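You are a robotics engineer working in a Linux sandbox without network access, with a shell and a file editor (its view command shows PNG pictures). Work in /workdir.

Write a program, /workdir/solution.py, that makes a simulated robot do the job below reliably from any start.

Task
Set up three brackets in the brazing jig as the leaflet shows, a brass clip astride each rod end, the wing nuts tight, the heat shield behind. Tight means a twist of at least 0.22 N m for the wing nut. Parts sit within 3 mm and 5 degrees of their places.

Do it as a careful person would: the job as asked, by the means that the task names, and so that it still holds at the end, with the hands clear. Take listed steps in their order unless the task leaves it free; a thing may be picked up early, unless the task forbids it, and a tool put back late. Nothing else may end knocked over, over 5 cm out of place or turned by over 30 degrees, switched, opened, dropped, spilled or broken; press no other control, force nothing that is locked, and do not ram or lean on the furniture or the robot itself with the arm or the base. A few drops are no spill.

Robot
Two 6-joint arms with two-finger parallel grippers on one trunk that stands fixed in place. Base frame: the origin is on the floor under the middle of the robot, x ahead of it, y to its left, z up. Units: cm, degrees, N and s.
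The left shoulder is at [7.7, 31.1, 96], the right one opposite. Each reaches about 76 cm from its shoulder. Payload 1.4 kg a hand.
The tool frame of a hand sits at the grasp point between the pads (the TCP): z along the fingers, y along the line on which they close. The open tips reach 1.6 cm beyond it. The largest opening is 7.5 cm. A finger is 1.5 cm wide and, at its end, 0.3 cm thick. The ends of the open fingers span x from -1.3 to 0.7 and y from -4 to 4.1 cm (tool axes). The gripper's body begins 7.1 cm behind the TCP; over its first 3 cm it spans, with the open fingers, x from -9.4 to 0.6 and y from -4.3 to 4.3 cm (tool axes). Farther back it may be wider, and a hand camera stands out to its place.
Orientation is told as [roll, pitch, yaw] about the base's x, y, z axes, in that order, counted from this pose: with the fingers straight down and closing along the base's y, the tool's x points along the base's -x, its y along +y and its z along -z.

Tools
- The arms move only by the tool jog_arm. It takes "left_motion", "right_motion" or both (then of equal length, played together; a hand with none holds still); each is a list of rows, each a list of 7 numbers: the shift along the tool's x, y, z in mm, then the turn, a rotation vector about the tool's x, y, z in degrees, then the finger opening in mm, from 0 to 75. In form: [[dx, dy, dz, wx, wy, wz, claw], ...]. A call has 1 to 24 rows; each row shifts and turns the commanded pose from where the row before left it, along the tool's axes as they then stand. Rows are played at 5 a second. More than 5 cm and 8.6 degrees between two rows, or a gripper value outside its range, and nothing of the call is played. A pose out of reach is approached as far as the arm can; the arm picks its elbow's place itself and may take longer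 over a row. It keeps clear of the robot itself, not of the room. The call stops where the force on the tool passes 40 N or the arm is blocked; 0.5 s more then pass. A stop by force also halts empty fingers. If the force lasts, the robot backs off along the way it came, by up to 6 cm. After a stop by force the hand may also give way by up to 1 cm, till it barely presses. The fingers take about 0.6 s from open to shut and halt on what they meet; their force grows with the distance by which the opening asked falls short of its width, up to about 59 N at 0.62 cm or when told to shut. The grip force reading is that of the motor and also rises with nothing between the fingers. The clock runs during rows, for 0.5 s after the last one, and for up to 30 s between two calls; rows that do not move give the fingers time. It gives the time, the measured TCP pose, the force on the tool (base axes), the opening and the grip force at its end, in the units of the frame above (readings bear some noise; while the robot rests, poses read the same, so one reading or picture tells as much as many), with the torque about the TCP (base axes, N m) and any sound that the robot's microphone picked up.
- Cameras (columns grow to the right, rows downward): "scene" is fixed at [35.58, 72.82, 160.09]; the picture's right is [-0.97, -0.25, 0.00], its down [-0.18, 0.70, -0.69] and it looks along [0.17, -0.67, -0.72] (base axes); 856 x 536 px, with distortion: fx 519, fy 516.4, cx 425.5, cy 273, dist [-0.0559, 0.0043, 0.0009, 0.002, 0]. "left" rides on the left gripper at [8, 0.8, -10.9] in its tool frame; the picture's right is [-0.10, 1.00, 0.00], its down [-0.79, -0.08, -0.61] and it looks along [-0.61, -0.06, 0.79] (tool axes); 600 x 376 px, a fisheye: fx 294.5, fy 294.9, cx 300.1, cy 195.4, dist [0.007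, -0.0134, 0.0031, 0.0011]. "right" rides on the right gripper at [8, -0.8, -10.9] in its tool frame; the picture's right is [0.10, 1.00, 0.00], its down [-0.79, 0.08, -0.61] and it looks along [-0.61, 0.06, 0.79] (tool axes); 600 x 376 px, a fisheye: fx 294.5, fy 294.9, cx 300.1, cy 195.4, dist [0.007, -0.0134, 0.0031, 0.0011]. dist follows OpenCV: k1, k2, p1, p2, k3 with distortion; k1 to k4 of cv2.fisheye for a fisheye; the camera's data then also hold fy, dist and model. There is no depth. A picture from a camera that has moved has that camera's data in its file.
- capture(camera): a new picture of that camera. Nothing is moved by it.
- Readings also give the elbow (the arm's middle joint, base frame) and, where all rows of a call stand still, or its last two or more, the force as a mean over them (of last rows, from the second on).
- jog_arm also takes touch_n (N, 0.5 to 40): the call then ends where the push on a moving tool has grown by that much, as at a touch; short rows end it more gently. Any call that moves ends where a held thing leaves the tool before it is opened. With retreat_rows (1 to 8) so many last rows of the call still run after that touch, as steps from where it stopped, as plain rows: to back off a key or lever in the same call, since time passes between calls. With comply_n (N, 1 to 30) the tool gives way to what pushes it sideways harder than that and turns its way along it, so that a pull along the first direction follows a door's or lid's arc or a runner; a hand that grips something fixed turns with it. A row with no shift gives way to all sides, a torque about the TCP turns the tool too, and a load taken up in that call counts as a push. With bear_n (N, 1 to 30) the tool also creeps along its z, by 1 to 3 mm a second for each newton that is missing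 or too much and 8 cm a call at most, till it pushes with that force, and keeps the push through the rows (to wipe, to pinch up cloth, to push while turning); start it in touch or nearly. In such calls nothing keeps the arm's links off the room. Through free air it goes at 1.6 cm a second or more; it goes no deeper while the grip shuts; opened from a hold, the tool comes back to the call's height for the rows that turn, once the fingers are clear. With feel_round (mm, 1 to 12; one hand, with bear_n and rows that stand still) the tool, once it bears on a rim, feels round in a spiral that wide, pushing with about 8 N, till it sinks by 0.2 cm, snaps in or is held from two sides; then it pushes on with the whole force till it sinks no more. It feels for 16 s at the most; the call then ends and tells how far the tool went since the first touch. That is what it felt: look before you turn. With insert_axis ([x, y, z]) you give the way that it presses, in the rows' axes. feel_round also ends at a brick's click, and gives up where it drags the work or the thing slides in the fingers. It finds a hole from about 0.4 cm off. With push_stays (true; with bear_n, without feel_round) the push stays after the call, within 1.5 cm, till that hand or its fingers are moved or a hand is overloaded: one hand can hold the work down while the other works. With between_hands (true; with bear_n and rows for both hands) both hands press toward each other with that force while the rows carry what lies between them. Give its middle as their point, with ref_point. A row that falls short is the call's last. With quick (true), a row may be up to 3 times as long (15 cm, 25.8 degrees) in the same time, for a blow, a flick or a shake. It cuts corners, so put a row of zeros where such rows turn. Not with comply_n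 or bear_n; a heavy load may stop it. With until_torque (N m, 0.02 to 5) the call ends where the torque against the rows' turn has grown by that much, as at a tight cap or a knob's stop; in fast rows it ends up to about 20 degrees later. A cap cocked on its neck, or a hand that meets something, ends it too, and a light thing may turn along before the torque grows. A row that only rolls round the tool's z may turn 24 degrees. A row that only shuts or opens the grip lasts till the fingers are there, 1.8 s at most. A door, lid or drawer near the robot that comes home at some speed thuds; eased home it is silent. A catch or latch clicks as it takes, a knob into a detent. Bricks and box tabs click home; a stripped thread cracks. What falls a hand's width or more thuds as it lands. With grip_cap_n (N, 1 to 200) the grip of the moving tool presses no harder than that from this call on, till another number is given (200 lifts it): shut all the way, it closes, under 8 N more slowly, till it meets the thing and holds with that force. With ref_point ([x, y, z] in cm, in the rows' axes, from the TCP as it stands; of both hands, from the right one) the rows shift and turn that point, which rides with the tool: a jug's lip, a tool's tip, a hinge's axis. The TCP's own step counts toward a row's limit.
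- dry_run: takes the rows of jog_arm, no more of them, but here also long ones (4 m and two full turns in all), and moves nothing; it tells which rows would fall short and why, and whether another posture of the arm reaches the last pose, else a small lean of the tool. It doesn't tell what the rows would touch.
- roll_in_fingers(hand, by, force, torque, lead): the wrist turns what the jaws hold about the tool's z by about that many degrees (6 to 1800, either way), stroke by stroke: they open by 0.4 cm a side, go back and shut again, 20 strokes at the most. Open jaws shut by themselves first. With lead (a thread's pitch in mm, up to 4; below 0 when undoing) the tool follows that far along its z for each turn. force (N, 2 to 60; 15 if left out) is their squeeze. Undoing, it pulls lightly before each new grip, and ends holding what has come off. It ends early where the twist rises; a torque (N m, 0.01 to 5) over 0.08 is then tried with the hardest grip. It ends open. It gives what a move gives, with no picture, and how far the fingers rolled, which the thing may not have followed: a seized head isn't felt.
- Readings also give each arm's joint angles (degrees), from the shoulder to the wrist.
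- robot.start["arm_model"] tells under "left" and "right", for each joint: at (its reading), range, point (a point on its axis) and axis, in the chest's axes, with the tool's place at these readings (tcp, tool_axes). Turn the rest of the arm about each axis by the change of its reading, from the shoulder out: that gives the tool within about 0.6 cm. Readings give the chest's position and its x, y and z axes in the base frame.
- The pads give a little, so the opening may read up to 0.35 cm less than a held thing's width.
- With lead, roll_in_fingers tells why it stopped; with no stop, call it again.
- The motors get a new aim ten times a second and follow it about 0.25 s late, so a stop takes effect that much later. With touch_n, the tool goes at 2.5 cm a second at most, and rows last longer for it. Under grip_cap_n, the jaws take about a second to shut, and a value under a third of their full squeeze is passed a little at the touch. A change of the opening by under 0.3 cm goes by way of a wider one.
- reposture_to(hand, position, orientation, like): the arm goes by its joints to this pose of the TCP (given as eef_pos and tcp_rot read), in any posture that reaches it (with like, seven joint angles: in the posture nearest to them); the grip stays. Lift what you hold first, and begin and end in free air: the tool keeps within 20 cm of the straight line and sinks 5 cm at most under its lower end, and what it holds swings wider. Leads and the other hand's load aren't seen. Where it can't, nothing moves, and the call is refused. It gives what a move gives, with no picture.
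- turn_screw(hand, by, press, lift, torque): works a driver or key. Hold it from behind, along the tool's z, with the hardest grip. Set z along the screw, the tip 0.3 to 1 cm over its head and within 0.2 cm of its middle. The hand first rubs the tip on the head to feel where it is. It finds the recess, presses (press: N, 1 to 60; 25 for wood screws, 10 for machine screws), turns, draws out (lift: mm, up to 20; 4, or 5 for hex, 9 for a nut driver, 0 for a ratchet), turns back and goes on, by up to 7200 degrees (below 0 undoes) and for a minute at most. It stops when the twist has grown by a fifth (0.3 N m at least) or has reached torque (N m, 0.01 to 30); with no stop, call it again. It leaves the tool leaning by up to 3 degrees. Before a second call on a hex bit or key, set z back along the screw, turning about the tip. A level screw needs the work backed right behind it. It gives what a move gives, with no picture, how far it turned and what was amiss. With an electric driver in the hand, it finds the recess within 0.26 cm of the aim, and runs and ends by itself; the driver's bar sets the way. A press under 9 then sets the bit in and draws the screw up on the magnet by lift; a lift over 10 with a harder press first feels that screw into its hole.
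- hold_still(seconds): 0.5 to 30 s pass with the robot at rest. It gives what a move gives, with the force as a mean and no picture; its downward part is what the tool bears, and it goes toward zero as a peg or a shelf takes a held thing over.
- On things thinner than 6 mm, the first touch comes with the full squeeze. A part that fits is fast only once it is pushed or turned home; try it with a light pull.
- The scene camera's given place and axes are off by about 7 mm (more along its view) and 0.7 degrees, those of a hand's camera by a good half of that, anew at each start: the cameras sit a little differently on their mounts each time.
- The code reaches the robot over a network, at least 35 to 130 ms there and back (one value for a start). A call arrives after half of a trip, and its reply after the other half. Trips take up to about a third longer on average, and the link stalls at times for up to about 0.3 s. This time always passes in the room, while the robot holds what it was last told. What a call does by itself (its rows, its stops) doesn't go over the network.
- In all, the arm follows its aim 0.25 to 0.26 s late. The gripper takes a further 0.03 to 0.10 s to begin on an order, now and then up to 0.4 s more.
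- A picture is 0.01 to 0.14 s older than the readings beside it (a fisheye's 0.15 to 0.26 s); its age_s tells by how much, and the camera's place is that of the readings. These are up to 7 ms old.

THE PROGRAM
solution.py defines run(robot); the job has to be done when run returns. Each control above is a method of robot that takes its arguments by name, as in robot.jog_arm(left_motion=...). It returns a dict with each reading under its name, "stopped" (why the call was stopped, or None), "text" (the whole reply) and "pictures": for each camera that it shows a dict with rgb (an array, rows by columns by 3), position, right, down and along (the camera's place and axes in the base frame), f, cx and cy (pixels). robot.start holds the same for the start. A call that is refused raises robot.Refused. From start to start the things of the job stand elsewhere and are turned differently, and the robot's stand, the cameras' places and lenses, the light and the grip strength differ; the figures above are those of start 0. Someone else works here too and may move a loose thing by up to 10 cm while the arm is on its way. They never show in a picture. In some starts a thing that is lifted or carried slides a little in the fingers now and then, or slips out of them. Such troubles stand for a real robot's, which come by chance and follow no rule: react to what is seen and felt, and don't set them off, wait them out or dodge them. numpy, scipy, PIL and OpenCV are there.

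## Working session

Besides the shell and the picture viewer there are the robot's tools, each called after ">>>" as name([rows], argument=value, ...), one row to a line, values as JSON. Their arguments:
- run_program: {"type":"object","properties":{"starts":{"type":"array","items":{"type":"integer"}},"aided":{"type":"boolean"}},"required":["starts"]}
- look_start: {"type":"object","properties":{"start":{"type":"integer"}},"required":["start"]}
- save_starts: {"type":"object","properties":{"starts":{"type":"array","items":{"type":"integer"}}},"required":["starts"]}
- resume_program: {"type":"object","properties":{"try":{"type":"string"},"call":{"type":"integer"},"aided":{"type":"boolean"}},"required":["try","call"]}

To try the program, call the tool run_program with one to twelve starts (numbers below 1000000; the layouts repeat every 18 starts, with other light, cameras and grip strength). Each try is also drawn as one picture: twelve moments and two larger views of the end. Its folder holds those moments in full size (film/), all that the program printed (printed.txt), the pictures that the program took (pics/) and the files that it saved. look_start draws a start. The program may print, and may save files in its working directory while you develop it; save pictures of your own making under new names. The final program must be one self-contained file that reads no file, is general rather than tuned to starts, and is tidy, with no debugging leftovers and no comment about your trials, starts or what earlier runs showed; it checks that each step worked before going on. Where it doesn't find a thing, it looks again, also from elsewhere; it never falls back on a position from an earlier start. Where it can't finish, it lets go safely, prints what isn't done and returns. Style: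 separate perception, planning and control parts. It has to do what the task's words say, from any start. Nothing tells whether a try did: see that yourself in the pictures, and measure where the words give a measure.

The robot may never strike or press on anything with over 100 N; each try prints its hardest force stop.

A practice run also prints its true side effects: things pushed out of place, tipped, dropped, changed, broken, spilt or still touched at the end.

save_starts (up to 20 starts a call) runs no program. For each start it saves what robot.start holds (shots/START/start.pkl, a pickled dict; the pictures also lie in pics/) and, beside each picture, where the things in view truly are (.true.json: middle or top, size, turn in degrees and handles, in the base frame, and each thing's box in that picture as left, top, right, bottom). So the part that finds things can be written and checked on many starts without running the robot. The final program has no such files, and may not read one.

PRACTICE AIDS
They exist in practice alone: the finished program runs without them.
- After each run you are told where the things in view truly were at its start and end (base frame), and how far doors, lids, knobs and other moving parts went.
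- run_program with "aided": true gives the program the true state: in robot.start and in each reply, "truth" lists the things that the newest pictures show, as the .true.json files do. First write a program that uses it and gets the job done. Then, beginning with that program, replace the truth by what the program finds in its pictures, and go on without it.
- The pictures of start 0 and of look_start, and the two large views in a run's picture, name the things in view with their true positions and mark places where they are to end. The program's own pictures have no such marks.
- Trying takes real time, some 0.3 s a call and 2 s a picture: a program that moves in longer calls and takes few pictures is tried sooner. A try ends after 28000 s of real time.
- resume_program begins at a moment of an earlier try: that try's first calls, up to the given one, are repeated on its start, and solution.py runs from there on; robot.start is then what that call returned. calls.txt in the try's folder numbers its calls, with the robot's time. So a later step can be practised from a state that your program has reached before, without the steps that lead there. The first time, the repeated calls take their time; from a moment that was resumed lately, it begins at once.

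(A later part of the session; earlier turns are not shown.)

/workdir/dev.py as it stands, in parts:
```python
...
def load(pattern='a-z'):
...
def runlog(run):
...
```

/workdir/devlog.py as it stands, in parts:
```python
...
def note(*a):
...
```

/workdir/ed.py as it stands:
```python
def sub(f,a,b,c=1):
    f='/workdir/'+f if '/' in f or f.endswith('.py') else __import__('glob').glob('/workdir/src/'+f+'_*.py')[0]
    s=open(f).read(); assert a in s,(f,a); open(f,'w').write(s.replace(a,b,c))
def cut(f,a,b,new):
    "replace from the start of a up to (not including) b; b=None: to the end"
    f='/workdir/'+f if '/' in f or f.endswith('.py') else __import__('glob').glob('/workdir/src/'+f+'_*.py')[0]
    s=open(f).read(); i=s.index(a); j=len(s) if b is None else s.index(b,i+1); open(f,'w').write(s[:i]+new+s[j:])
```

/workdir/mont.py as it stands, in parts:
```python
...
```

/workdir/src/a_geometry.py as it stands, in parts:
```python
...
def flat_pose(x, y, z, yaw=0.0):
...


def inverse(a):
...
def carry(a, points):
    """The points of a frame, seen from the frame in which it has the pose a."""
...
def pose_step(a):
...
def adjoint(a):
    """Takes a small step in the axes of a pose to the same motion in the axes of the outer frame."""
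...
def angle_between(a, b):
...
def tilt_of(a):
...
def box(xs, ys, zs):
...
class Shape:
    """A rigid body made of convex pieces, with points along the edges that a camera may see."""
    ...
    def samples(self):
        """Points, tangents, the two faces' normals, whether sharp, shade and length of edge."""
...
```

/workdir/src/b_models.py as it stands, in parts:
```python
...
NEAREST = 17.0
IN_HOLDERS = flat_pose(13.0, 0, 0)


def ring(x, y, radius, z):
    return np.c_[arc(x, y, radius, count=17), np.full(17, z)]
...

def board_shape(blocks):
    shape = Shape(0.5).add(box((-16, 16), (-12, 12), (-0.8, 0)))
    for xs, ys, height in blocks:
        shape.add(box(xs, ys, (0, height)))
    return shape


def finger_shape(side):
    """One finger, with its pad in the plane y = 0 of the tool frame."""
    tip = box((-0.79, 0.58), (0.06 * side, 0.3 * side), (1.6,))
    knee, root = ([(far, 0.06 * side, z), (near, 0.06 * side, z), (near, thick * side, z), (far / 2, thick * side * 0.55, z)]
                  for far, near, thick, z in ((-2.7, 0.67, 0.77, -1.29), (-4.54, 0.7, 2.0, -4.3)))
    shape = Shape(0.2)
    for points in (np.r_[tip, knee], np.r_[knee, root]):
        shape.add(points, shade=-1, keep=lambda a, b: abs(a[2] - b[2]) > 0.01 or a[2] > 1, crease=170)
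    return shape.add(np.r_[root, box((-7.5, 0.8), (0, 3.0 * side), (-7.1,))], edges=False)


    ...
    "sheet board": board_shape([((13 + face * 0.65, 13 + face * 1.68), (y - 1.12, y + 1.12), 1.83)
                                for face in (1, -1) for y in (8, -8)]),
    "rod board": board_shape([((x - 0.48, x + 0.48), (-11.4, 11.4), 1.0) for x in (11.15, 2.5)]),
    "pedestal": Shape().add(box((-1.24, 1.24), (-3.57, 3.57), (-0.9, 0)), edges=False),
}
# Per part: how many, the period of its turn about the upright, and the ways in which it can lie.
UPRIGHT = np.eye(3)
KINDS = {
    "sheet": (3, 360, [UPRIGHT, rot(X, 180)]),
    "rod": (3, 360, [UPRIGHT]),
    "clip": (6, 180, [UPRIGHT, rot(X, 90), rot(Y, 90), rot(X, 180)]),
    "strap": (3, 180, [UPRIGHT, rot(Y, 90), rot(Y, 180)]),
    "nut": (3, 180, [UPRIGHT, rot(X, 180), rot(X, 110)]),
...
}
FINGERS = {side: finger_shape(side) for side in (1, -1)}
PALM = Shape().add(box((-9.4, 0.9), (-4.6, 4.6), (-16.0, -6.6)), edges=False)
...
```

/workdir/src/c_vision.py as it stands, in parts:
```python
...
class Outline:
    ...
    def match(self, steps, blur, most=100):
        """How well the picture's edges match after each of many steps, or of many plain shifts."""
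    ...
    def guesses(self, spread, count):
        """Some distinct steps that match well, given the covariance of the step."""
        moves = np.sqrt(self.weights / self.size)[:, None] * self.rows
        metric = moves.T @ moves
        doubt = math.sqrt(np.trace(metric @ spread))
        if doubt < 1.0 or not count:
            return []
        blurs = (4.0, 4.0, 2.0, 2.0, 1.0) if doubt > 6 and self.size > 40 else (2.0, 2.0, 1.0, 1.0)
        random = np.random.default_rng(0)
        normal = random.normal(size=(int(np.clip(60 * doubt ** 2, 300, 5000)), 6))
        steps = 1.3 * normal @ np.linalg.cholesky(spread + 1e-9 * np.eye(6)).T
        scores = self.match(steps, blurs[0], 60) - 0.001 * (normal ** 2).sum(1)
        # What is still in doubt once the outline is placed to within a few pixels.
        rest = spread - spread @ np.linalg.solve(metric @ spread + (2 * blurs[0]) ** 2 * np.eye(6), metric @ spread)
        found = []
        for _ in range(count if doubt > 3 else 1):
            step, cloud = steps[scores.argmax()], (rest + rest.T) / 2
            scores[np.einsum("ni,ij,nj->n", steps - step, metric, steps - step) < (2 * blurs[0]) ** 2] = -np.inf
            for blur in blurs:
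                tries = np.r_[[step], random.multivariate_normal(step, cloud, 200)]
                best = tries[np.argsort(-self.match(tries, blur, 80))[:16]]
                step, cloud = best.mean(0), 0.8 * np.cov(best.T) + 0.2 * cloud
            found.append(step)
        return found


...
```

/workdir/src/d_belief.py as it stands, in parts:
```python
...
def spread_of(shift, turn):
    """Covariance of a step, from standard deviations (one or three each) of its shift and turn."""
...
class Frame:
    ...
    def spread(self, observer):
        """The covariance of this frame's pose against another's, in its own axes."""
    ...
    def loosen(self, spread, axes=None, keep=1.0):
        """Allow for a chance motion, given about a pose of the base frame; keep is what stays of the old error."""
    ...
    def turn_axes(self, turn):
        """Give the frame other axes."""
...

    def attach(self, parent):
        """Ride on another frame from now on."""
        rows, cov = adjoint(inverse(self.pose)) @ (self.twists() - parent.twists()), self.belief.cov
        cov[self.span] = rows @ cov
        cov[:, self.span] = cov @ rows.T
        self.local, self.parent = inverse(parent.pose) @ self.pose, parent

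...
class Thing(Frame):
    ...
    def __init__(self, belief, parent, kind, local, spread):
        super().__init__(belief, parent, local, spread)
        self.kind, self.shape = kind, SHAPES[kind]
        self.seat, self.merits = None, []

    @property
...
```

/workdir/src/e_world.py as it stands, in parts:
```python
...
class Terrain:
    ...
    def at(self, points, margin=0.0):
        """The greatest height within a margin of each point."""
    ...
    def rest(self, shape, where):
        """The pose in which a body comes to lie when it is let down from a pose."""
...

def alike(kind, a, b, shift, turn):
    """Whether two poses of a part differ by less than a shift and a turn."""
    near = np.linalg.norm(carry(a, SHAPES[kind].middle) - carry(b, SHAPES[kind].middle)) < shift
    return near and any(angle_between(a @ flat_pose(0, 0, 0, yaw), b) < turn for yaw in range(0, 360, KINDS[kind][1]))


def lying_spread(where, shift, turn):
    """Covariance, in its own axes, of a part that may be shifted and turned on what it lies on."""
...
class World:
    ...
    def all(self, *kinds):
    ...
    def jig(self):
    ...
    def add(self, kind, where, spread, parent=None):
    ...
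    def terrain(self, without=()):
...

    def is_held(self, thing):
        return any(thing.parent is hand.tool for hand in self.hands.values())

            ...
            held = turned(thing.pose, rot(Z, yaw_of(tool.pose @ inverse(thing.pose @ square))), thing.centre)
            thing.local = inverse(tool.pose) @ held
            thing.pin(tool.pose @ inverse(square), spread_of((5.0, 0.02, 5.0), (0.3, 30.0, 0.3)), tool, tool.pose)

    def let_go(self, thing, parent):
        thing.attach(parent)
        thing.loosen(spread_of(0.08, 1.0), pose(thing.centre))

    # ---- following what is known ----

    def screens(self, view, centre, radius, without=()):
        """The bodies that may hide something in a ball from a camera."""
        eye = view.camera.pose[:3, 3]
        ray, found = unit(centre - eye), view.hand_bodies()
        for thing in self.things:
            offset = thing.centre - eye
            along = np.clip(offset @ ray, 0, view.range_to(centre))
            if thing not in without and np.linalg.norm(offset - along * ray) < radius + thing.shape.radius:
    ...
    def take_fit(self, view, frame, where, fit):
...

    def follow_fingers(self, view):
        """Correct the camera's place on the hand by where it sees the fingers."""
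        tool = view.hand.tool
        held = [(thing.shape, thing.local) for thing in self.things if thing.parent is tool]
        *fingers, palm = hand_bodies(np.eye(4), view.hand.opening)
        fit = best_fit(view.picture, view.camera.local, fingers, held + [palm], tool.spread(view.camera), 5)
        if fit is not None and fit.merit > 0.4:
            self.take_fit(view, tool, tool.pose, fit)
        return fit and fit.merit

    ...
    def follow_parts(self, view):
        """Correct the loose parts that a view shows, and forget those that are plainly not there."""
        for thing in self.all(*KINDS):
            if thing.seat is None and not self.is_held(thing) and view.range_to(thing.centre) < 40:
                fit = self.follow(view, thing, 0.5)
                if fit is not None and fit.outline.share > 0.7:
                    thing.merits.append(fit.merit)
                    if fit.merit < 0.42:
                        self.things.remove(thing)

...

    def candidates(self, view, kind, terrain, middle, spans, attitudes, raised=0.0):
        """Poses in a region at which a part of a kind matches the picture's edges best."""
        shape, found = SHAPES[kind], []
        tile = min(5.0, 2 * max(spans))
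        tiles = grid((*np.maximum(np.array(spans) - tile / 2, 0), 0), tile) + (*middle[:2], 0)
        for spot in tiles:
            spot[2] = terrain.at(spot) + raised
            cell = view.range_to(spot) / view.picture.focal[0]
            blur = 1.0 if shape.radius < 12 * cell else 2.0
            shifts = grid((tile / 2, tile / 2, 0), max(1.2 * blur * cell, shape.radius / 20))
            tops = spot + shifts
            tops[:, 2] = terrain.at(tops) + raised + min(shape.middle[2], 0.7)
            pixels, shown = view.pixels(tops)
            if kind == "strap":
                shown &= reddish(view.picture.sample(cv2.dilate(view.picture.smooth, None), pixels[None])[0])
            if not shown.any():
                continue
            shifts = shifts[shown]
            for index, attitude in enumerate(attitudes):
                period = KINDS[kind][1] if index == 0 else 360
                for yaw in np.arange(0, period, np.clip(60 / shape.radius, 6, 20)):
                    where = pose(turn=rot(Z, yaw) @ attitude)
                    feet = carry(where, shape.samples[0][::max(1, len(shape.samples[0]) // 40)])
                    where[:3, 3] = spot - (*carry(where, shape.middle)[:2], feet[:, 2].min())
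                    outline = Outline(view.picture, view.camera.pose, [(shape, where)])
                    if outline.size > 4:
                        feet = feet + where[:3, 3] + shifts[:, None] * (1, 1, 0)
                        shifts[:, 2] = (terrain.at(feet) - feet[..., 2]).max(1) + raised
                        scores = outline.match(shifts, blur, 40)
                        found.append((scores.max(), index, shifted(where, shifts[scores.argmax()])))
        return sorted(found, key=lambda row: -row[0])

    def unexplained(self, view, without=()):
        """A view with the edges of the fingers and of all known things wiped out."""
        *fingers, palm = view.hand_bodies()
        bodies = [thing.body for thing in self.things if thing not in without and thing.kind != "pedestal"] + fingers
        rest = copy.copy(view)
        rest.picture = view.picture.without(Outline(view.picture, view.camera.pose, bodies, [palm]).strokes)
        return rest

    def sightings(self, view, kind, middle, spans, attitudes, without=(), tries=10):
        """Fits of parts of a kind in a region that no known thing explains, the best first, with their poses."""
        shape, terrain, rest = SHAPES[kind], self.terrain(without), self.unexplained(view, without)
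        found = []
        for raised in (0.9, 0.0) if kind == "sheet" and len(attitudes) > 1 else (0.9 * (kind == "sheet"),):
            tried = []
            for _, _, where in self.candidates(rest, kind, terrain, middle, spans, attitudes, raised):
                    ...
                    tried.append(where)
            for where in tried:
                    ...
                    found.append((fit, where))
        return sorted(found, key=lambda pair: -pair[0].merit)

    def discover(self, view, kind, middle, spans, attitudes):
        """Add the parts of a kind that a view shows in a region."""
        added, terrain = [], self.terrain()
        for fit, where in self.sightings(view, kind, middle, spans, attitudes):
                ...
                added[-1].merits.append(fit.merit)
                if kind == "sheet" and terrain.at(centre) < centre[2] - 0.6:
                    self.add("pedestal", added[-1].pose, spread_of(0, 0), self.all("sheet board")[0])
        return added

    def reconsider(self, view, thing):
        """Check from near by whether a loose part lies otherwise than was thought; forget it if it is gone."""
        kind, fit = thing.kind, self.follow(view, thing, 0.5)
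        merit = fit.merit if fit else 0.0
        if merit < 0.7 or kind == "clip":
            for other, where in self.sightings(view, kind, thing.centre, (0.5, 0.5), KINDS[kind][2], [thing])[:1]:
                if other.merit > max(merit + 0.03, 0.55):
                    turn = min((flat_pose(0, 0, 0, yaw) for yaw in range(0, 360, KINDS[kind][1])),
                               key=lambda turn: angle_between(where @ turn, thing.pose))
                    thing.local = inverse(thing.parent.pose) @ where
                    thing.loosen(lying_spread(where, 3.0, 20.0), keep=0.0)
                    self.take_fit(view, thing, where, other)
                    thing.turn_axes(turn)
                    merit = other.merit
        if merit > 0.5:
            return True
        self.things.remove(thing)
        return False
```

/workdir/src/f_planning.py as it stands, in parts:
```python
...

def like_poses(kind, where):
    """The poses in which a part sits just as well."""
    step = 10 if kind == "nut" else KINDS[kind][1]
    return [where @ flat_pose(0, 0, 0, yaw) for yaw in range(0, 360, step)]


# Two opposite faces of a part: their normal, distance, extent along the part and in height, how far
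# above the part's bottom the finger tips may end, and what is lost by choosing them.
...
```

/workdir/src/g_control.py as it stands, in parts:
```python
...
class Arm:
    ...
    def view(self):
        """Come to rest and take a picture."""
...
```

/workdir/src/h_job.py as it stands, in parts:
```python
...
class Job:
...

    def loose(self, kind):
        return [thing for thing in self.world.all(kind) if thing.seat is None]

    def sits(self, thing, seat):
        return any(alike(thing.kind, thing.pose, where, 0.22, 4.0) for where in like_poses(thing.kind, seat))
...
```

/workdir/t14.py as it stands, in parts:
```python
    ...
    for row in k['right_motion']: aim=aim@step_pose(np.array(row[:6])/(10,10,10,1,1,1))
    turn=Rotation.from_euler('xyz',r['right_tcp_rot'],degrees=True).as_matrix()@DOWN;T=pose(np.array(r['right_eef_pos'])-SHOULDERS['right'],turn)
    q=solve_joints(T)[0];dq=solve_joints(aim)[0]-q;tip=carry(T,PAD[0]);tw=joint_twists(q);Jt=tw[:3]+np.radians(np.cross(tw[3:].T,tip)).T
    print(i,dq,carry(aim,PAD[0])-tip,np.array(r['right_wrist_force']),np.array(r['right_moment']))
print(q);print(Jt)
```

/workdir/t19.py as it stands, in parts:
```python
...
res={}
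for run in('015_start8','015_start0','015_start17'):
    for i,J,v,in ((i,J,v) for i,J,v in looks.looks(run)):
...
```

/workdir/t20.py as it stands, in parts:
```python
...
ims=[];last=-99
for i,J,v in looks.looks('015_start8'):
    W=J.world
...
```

View /workdir/v/a.png

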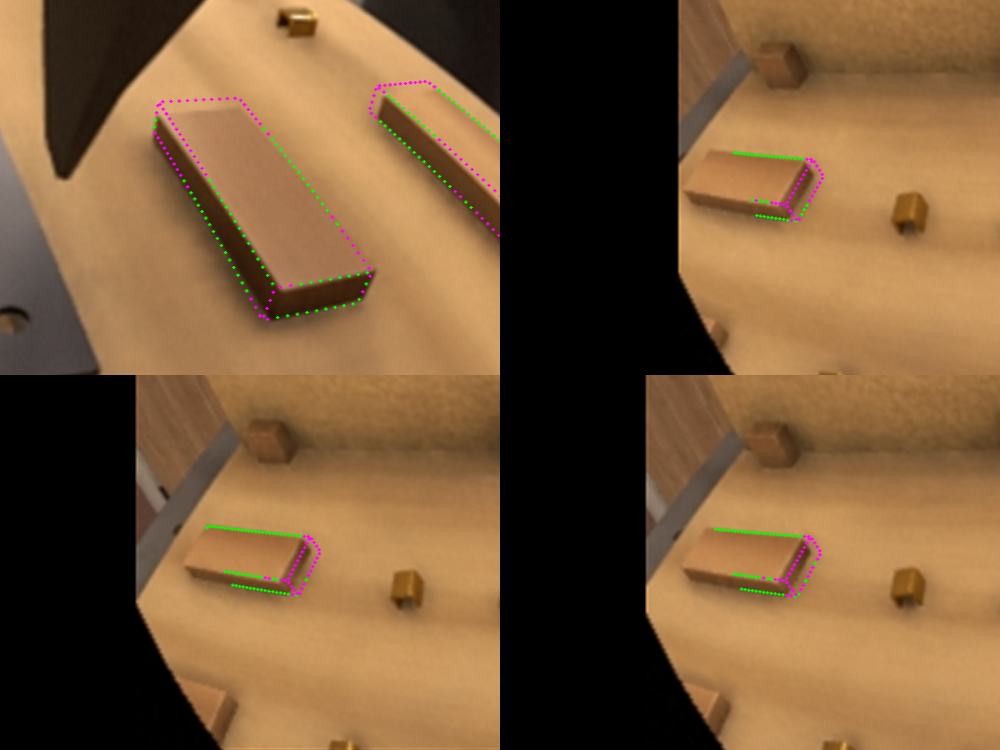

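```bash
cd /workdir; cp -r src bak/src_1300; python3 - <<'E'
from ed import *
# ---- models
sub('b','''IN_HOLDERS = flat_pose(13.0, 0, 0)
''','''IN_HOLDERS = flat_pose(13.0, 0, 0)
PEDESTALS = (-11.45, -3.45, 4.6)
THREAD = 0.65
''')
cut('b','def board_shape(','def finger_shape(','''def board_shape(blocks, plain=()):
    shape = Shape(0.5).add(box((-16, 16), (-12, 12), (-0.8, 0)))
    for index, (xs, ys, height) in enumerate([*blocks, *plain]):
        shape.add(box(xs, ys, (0, height)), edges=index < len(blocks))
    return shape


''')
sub('b','''                                for face in (1, -1) for y in (8, -8)]),''','''                                for face in (1, -1) for y in (8, -8)],
                               [((x - 1.24, x + 1.24), (2.2, 8.9), 0.9) for x in PEDESTALS]),''')
sub('b','''    "pedestal": Shape().add(box((-1.24, 1.24), (-3.57, 3.57), (-0.9, 0)), edges=False),
''','')
sub('b','''FINGERS = {side''','''WEIGHTS = {"sheet": 0.4, "rod": 0.3, "clip": 0.0, "strap": 0.45, "nut": 0.1, "shield": 1.2}
# How far a part can shift and turn on its seat.
PLAY = {"sheet": ((0.05, 0.05, 0.02), (0.2, 0.2, 1.2)), "rod": ((0.08, 0.08, 0.02), (0.2, 0.2, 1.0)),
        "clip": ((0.3, 0.04, 0.02), (1.0, 1.0, 2.5)), "strap": ((0.06, 0.06, 0.03), (0.3, 0.3, 3.0)),
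        "nut": ((0.04, 0.04, 0.15), (1.0, 1.0, 8.0)), "shield": ((0.06, 0.08, 0.02), (0.1, 1.5, 0.3))}
FINGERS = {side''')
sub('d','''        self.seat, self.merits = None, []
''','''        self.seat, self.merits, self.failures, self.revised = None, [], 0, False
''')
sub('d','''    def attach(self, parent):''','''    def restart(self, where, spread):
        """Forget what was known of the frame, and take it to be at a pose of the base frame."""
        self.local = inverse(self.parent.pose) @ where
        self.loosen(spread, keep=0.0)

    def attach(self, parent):''')
# ---- world
sub('e','''def alike(kind, a, b, shift, turn):''','''def like_poses(kind, where):
    """The poses in which a part sits just as well."""
    step = 10 if kind == "nut" else KINDS[kind][1]
    return [where @ flat_pose(0, 0, 0, yaw) for yaw in range(0, 360, step)]


def alike(kind, a, b, shift, turn):''')
cut('f','def like_poses(','# Two opposite faces','')
sub('e','''    def is_held(self, thing):''','''    def loose(self, kind):
        return [thing for thing in self.all(kind) if thing.seat is None]

    def is_held(self, thing):''')
sub('e','''    # ---- following what is known ----
''','''    def lose(self, thing):
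        """A part is no longer where it was thought to be."""
        thing.attach(self.floor)
        self.things.remove(thing)

    # ---- following what is known ----
''')
sub('e','''    def follow_fingers(self, view):''','''    def follow_widely(self, view, thing, doubt, axes=None):
        """As follow, but a thing may also have moved by a further doubt, given about some axes."""
        to_own = np.eye(6) if axes is None else adjoint(inverse(thing.pose) @ axes)
        fit, wider = (self.match(view, thing, extra) for extra in (0.0, to_own @ doubt @ to_own.T))
        if fit is not None and wider.merit > max(fit.merit + 0.06, 0.5):
            thing.loosen(doubt, axes)
            fit = wider
        if fit is not None and fit.merit > 0.45:
            self.take_fit(view, thing, thing.pose, fit)
        return fit

    def choose(self, view, thing, poses, spread, doubt):
        """Which of some poses on the jig a view shows a part in: its index, or None if it lies otherwise."""
        fits = []
        for where in poses:
            to_own = adjoint(inverse(where) @ self.jig.pose)
            blur = to_own @ self.jig.spread(view.camera) @ to_own.T
            fits.append(self.fit(view, where, [(thing.shape, where)], spread + blur, [thing], 2))
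        merits = [fit.merit if fit else 0.0 for fit in fits]
        best, free = int(np.argmax(merits)), self.match(view, thing, doubt)
        note("choose", thing.kind, best, merits[best], free and free.merit)
        if merits[best] > max(0.45, free.merit - 0.06 if free else 0.0):
            thing.attach(self.jig)
            thing.restart(poses[best], spread)
            self.take_fit(view, thing, poses[best], fits[best])
            return best
        if free is not None and free.merit > 0.5:
            thing.loosen(doubt)
            self.take_fit(view, thing, thing.pose, free)
        return None

    def sits(self, view, thing, seat):
        """Whether a view shows a part on a seat of the jig's frame."""
        where = min(like_poses(thing.kind, self.jig.pose @ seat), key=lambda where: angle_between(where, thing.pose))
        if self.choose(view, thing, [where], spread_of(*PLAY[thing.kind]), spread_of(0.3, 4.0)) is None:
            return False
        note("sits", thing.kind, pose_step(inverse(where) @ thing.pose))
        return thing.kind == "nut" or alike(thing.kind, thing.pose, where, 0.2, 4.0)

    def follow_fingers(self, view):''')
sub('e','''                    if fit.merit < 0.42:
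                        self.things.remove(thing)''','''                    if fit.merit < 0.42:
                        self.lose(thing)''')
sub('e','''        for thing in self.all(*KINDS):
            if thing.seat is None and''','''        for thing in self.all("sheet", "rod", "clip", "strap", "nut"):
            if thing.seat is None and''')
sub('e','spans, attitudes, raised=0.0):','spans, attitudes):')
sub('e','terrain.at(spot) + raised','terrain.at(spot)')
sub('e','terrain.at(tops) + raised + min','terrain.at(tops) + min')
sub('e','feet = carry(where, shape.samples[0][::max(1, len(shape.samples[0]) // 40)])','feet = carry(where, [*shape.samples[0][::max(1, len(shape.samples[0]) // 40)], shape.middle])')
sub('e','feet[..., 2]).max(1) + raised','feet[..., 2]).max(1)')
sub('e',' if thing not in without and thing.kind != "pedestal"] + fingers',' if thing not in without] + fingers')
cut('e','''        found = []
        for raised in''','        return sorted(found, key=lambda pair: -pair[0].merit)','''        found, tried = [], []
        for _, _, where in self.candidates(rest, kind, terrain, middle, spans, attitudes):
            if len(tried) < tries and not any(alike(kind, where, other, 0.3 + 0.1 * shape.radius, 25) for other in tried):
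                tried.append(where)
        for where in tried:
            where = terrain.rest(shape, where)
            fit = self.fit(rest, where, [(shape, where)], lying_spread(where, 0.3, 8.0), without, 0)
            if fit is not None and fit.outline.share > 0.6:
                found.append((fit, where))
''')
sub('e','added, terrain = [], self.terrain()','added = []')
cut('e','                if kind == "sheet" and terrain.at','        return added','')
cut('e','    def reconsider(',None,'''    def reconsider(self, view, thing):
        """Check from near by whether a loose part lies otherwise than was thought; forget it if it is gone."""
        kind, fit = thing.kind, self.follow_widely(view, thing, lying_spread(thing.pose, 0.3, 4.0))
        merit = fit.merit if fit else 0.0
        if merit < 0.6 or (not thing.revised and (merit < 0.7 or kind == "clip")):
            attitudes = KINDS[kind][2] if merit < 0.6 or tilt_of(thing.pose) > 45 else [UPRIGHT]
            for other, where in self.sightings(view, kind, thing.centre, (0.5, 0.5), attitudes, [thing])[:1]:
                note("other", kind, merit, other.merit, angle_between(where, thing.pose))
                if other.merit > max(merit + 0.03, 0.55):
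                    turn = min((flat_pose(0, 0, 0, yaw) for yaw in range(0, 360, KINDS[kind][1])),
                               key=lambda turn: angle_between(where @ turn, thing.pose))
                    thing.restart(where, lying_spread(where, 3.0, 20.0))
                    self.take_fit(view, thing, where, other)
                    thing.turn_axes(turn)
                    merit, thing.revised = other.merit, True
        if merit <= 0.5:
            self.lose(thing)
        return merit > 0.5
''')
E
sed -n 1,60p x5.py | head -70; cat x6.py | head -50
```

```text
def main(robot):
    W=World(robot.start);A={s:Arm(robot,W,s) for s in SHOULDERS}
    for a in A.values(): a.park()
    a=A['left'];q0=np.array([-20,56,38,58,-30,40.]);a.glide([(q0,1.)]);a.reposture(q0)
    def jr(r): j=r['left_joint angles'];return np.array([-j[0],j[1],j[3],j[4],j[5]-90,-j[6]])
    T=tool_pose(q0)
    def q(dz): return solve_joints(shifted(T,dz*Z))[0]
    def rec(tag): note(tag,jr(a.reply)-a.aim,(tool_pose(a.readings)-tool_pose(a.aim))[:3,3],a.reply['clock'])
    for k in range(8): a.play([q0]*2);rec('zero')
    for k in range(8): a.play([q(-.003*(k+1))]);rec('tiny1')
    for k in range(8): a.play([q(-.03-.003*(k+j/8)) for j in range(8)]);rec('tiny8')
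    for k in range(10): a.play([q(-.2*(k+1))]);rec('down1')
    for k in range(10): a.play([q(-2-.2*(k+(j+1)/4)) for j in range(4)]);rec('down4')
    a.play([q(-2),q(0),q(1),q(0)])
    for k in range(10): a.play([q(-.2*(k+1))],touch_n=30);rec('touch')
    for k in range(10): a.play([q(-2-.2*(k+1))],comply_n=30);rec('comply')
    for k in range(6): a.reposture(q(-4-.2*k));rec('repos')
def nutfit(J,view,nut):
    W=J.world;best=None
    for yaw in range(0,180,15):
        where=nut.pose@flat_pose(0,0,0,yaw)
        fit=W.fit(view,where,[(nut.shape,where)],spread_of((.08,.08,.3),(2,2,8)),[nut],2)
        if fit and (best is None or fit.merit>best[0].merit): best=(fit,where)
    fit,where=best;nut.local=inverse(nut.parent.pose)@where@fit.motion
    l=inverse(W.jig.pose@seats('nut')[0])@nut.pose
    print(len(ROBOT.log)-1,'nut %.2f'%fit.merit,l[:3,3],'yaw %.0f tilt %.1f'%(yaw_of(l)%180,tilt_of(l)))
def grip_at(axis,azimuth,tilt):
    axes=leaning(azimuth,tilt);t=math.tan(math.radians(tilt))
    return pose(axis+.45*Z-min(.25*(1/t-t),.6)*rot(Z,azimuth)@X-axes@PAD[0],axes)
def sweep(W,nut,axis):
    T=W.terrain([nut]);best=(0,)
    az=np.arange(-150,151,5)
    for (side,hand),tilt in itertools.product(W.hands.items(),range(15,55,5)):
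        tools=np.array([grip_at(axis,a,tilt) for a in az]);ok=np.isfinite(tool_costs(hand,T,tools,np.full(len(az),1.7),np.full(len(az),5.5)))&(hand.readings_for(tools)[1]>5)
        for good,run in itertools.groupby(zip(ok,az),lambda p:p[0]):
            run=[a for _,a in run]
            if good and min(run[-1]-run[0],150)-tilt/2>best[0]: best=(min(run[-1]-run[0],150)-tilt/2,side,tilt,run[-1],max(run[0],run[-1]-150))
    return best[1:]
def main(robot):
    J=restore(robot,'023_start8',396);W=J.world;H=J.handler;seat=lambda:W.jig.pose@seats('nut')[0]
    nut=min(W.all('nut'),key=lambda t:distance(t.pose,seat()))
    side,tilt,a0,a1=sweep(W,nut,seat()[:3,3]);arm=J.scout.use(side);hand=arm.hand
    axis=lambda:np.r_[seat()[:2,3],max(nut.pose[2,3],seat()[2,3])]
    arm.reach(grip_at(axis(),a0,tilt));Q=lambda x:hand.readings_for(grip_at(axis(),x,tilt))[0]
    az=lambda:yaw_of(arm.tool@pose(turn=DOWN))
    def way(a,b,step):
        q=[Q(x) for x in np.linspace(a,b,1+math.ceil(abs(a-b)/step))]
        return [n+np.clip(n-m,-1,1)*arm.LAG for m,n in zip(q,q[1:])]
    def torque():
        d=(Q(az()-1)-Q(az()+1))/2;return np.radians(arm.STIFFNESS*(arm.aim-arm.readings))@d-np.radians(arm.STIFFNESS*arm.LAG)@abs(d)
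    def say(t0):
        r=arm.reply;print('%.1fs w%.2f az%.0f T%.2f m%.2f'%(r['clock']-t0,hand.opening,az(),torque(),r[side+'_moment'][2]),r['stopped'] or '',r.get('sound') or '')
    def back(): arm.play([arm.aim]+way(az(),a0,20),5.8,quick=True)
    arm.set_claw(0);a=az()
    for k in range(40):
        t=arm.reply['clock'];arm.play(way(a,a-10,5));a-=10;print('%.0f:%.2f'%(az(),arm.reply[side+'_moment'][2]),arm.reply['stopped'] or '',arm.reply.get('sound') or '',end='|')
        if arm.reply.get('sound') or a<a1+10: break
    arm.play([arm.readings]);back();nutfit(J,J.scout.look(arm),nut);arm.rise(3)
```

```bash
cd /workdir; python3 - <<'E'
from dev import *
import collections,re
c=collections.Counter()
for r in glob.glob('runs/0*/log.pkl'):
    for l in pickle.load(open(r,'rb'))[0]:
        s=l[2].get('stopped')
        if s: c[re.sub(r'[0-9.]+','#',s)]+=1
for k,v in c.items(): print(v,k)
d,L,N=runlog('015_start17')
for run in('015_start17','015_start8','015_start0'):
  d,L,N=runlog(run)
  for i,l in enumerate(L):
    if l[2].get('stopped'):
        for j in range(i-2,i+1):
            if L[j][0]=='jog_arm':
                s=[k for k in L[j][1] if 'motion' in k][0][:-7];r=L[j][2];print(run,j,len(L[j][1][s+'_motion']),r[s+'_eef_pos'],r[s+'_wrist_force'],r[s+'_joint angles'],r['stopped'])
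print([ (a[1],round(a[2]-a[3],2),a[4]) for i,a in runlog('015_start8')[2] if a[0]=='grip'])
E
```

```text
Traceback (most recent call last):
  File "<stdin>", line 6, in <module>
IndexError: string index out of range
```

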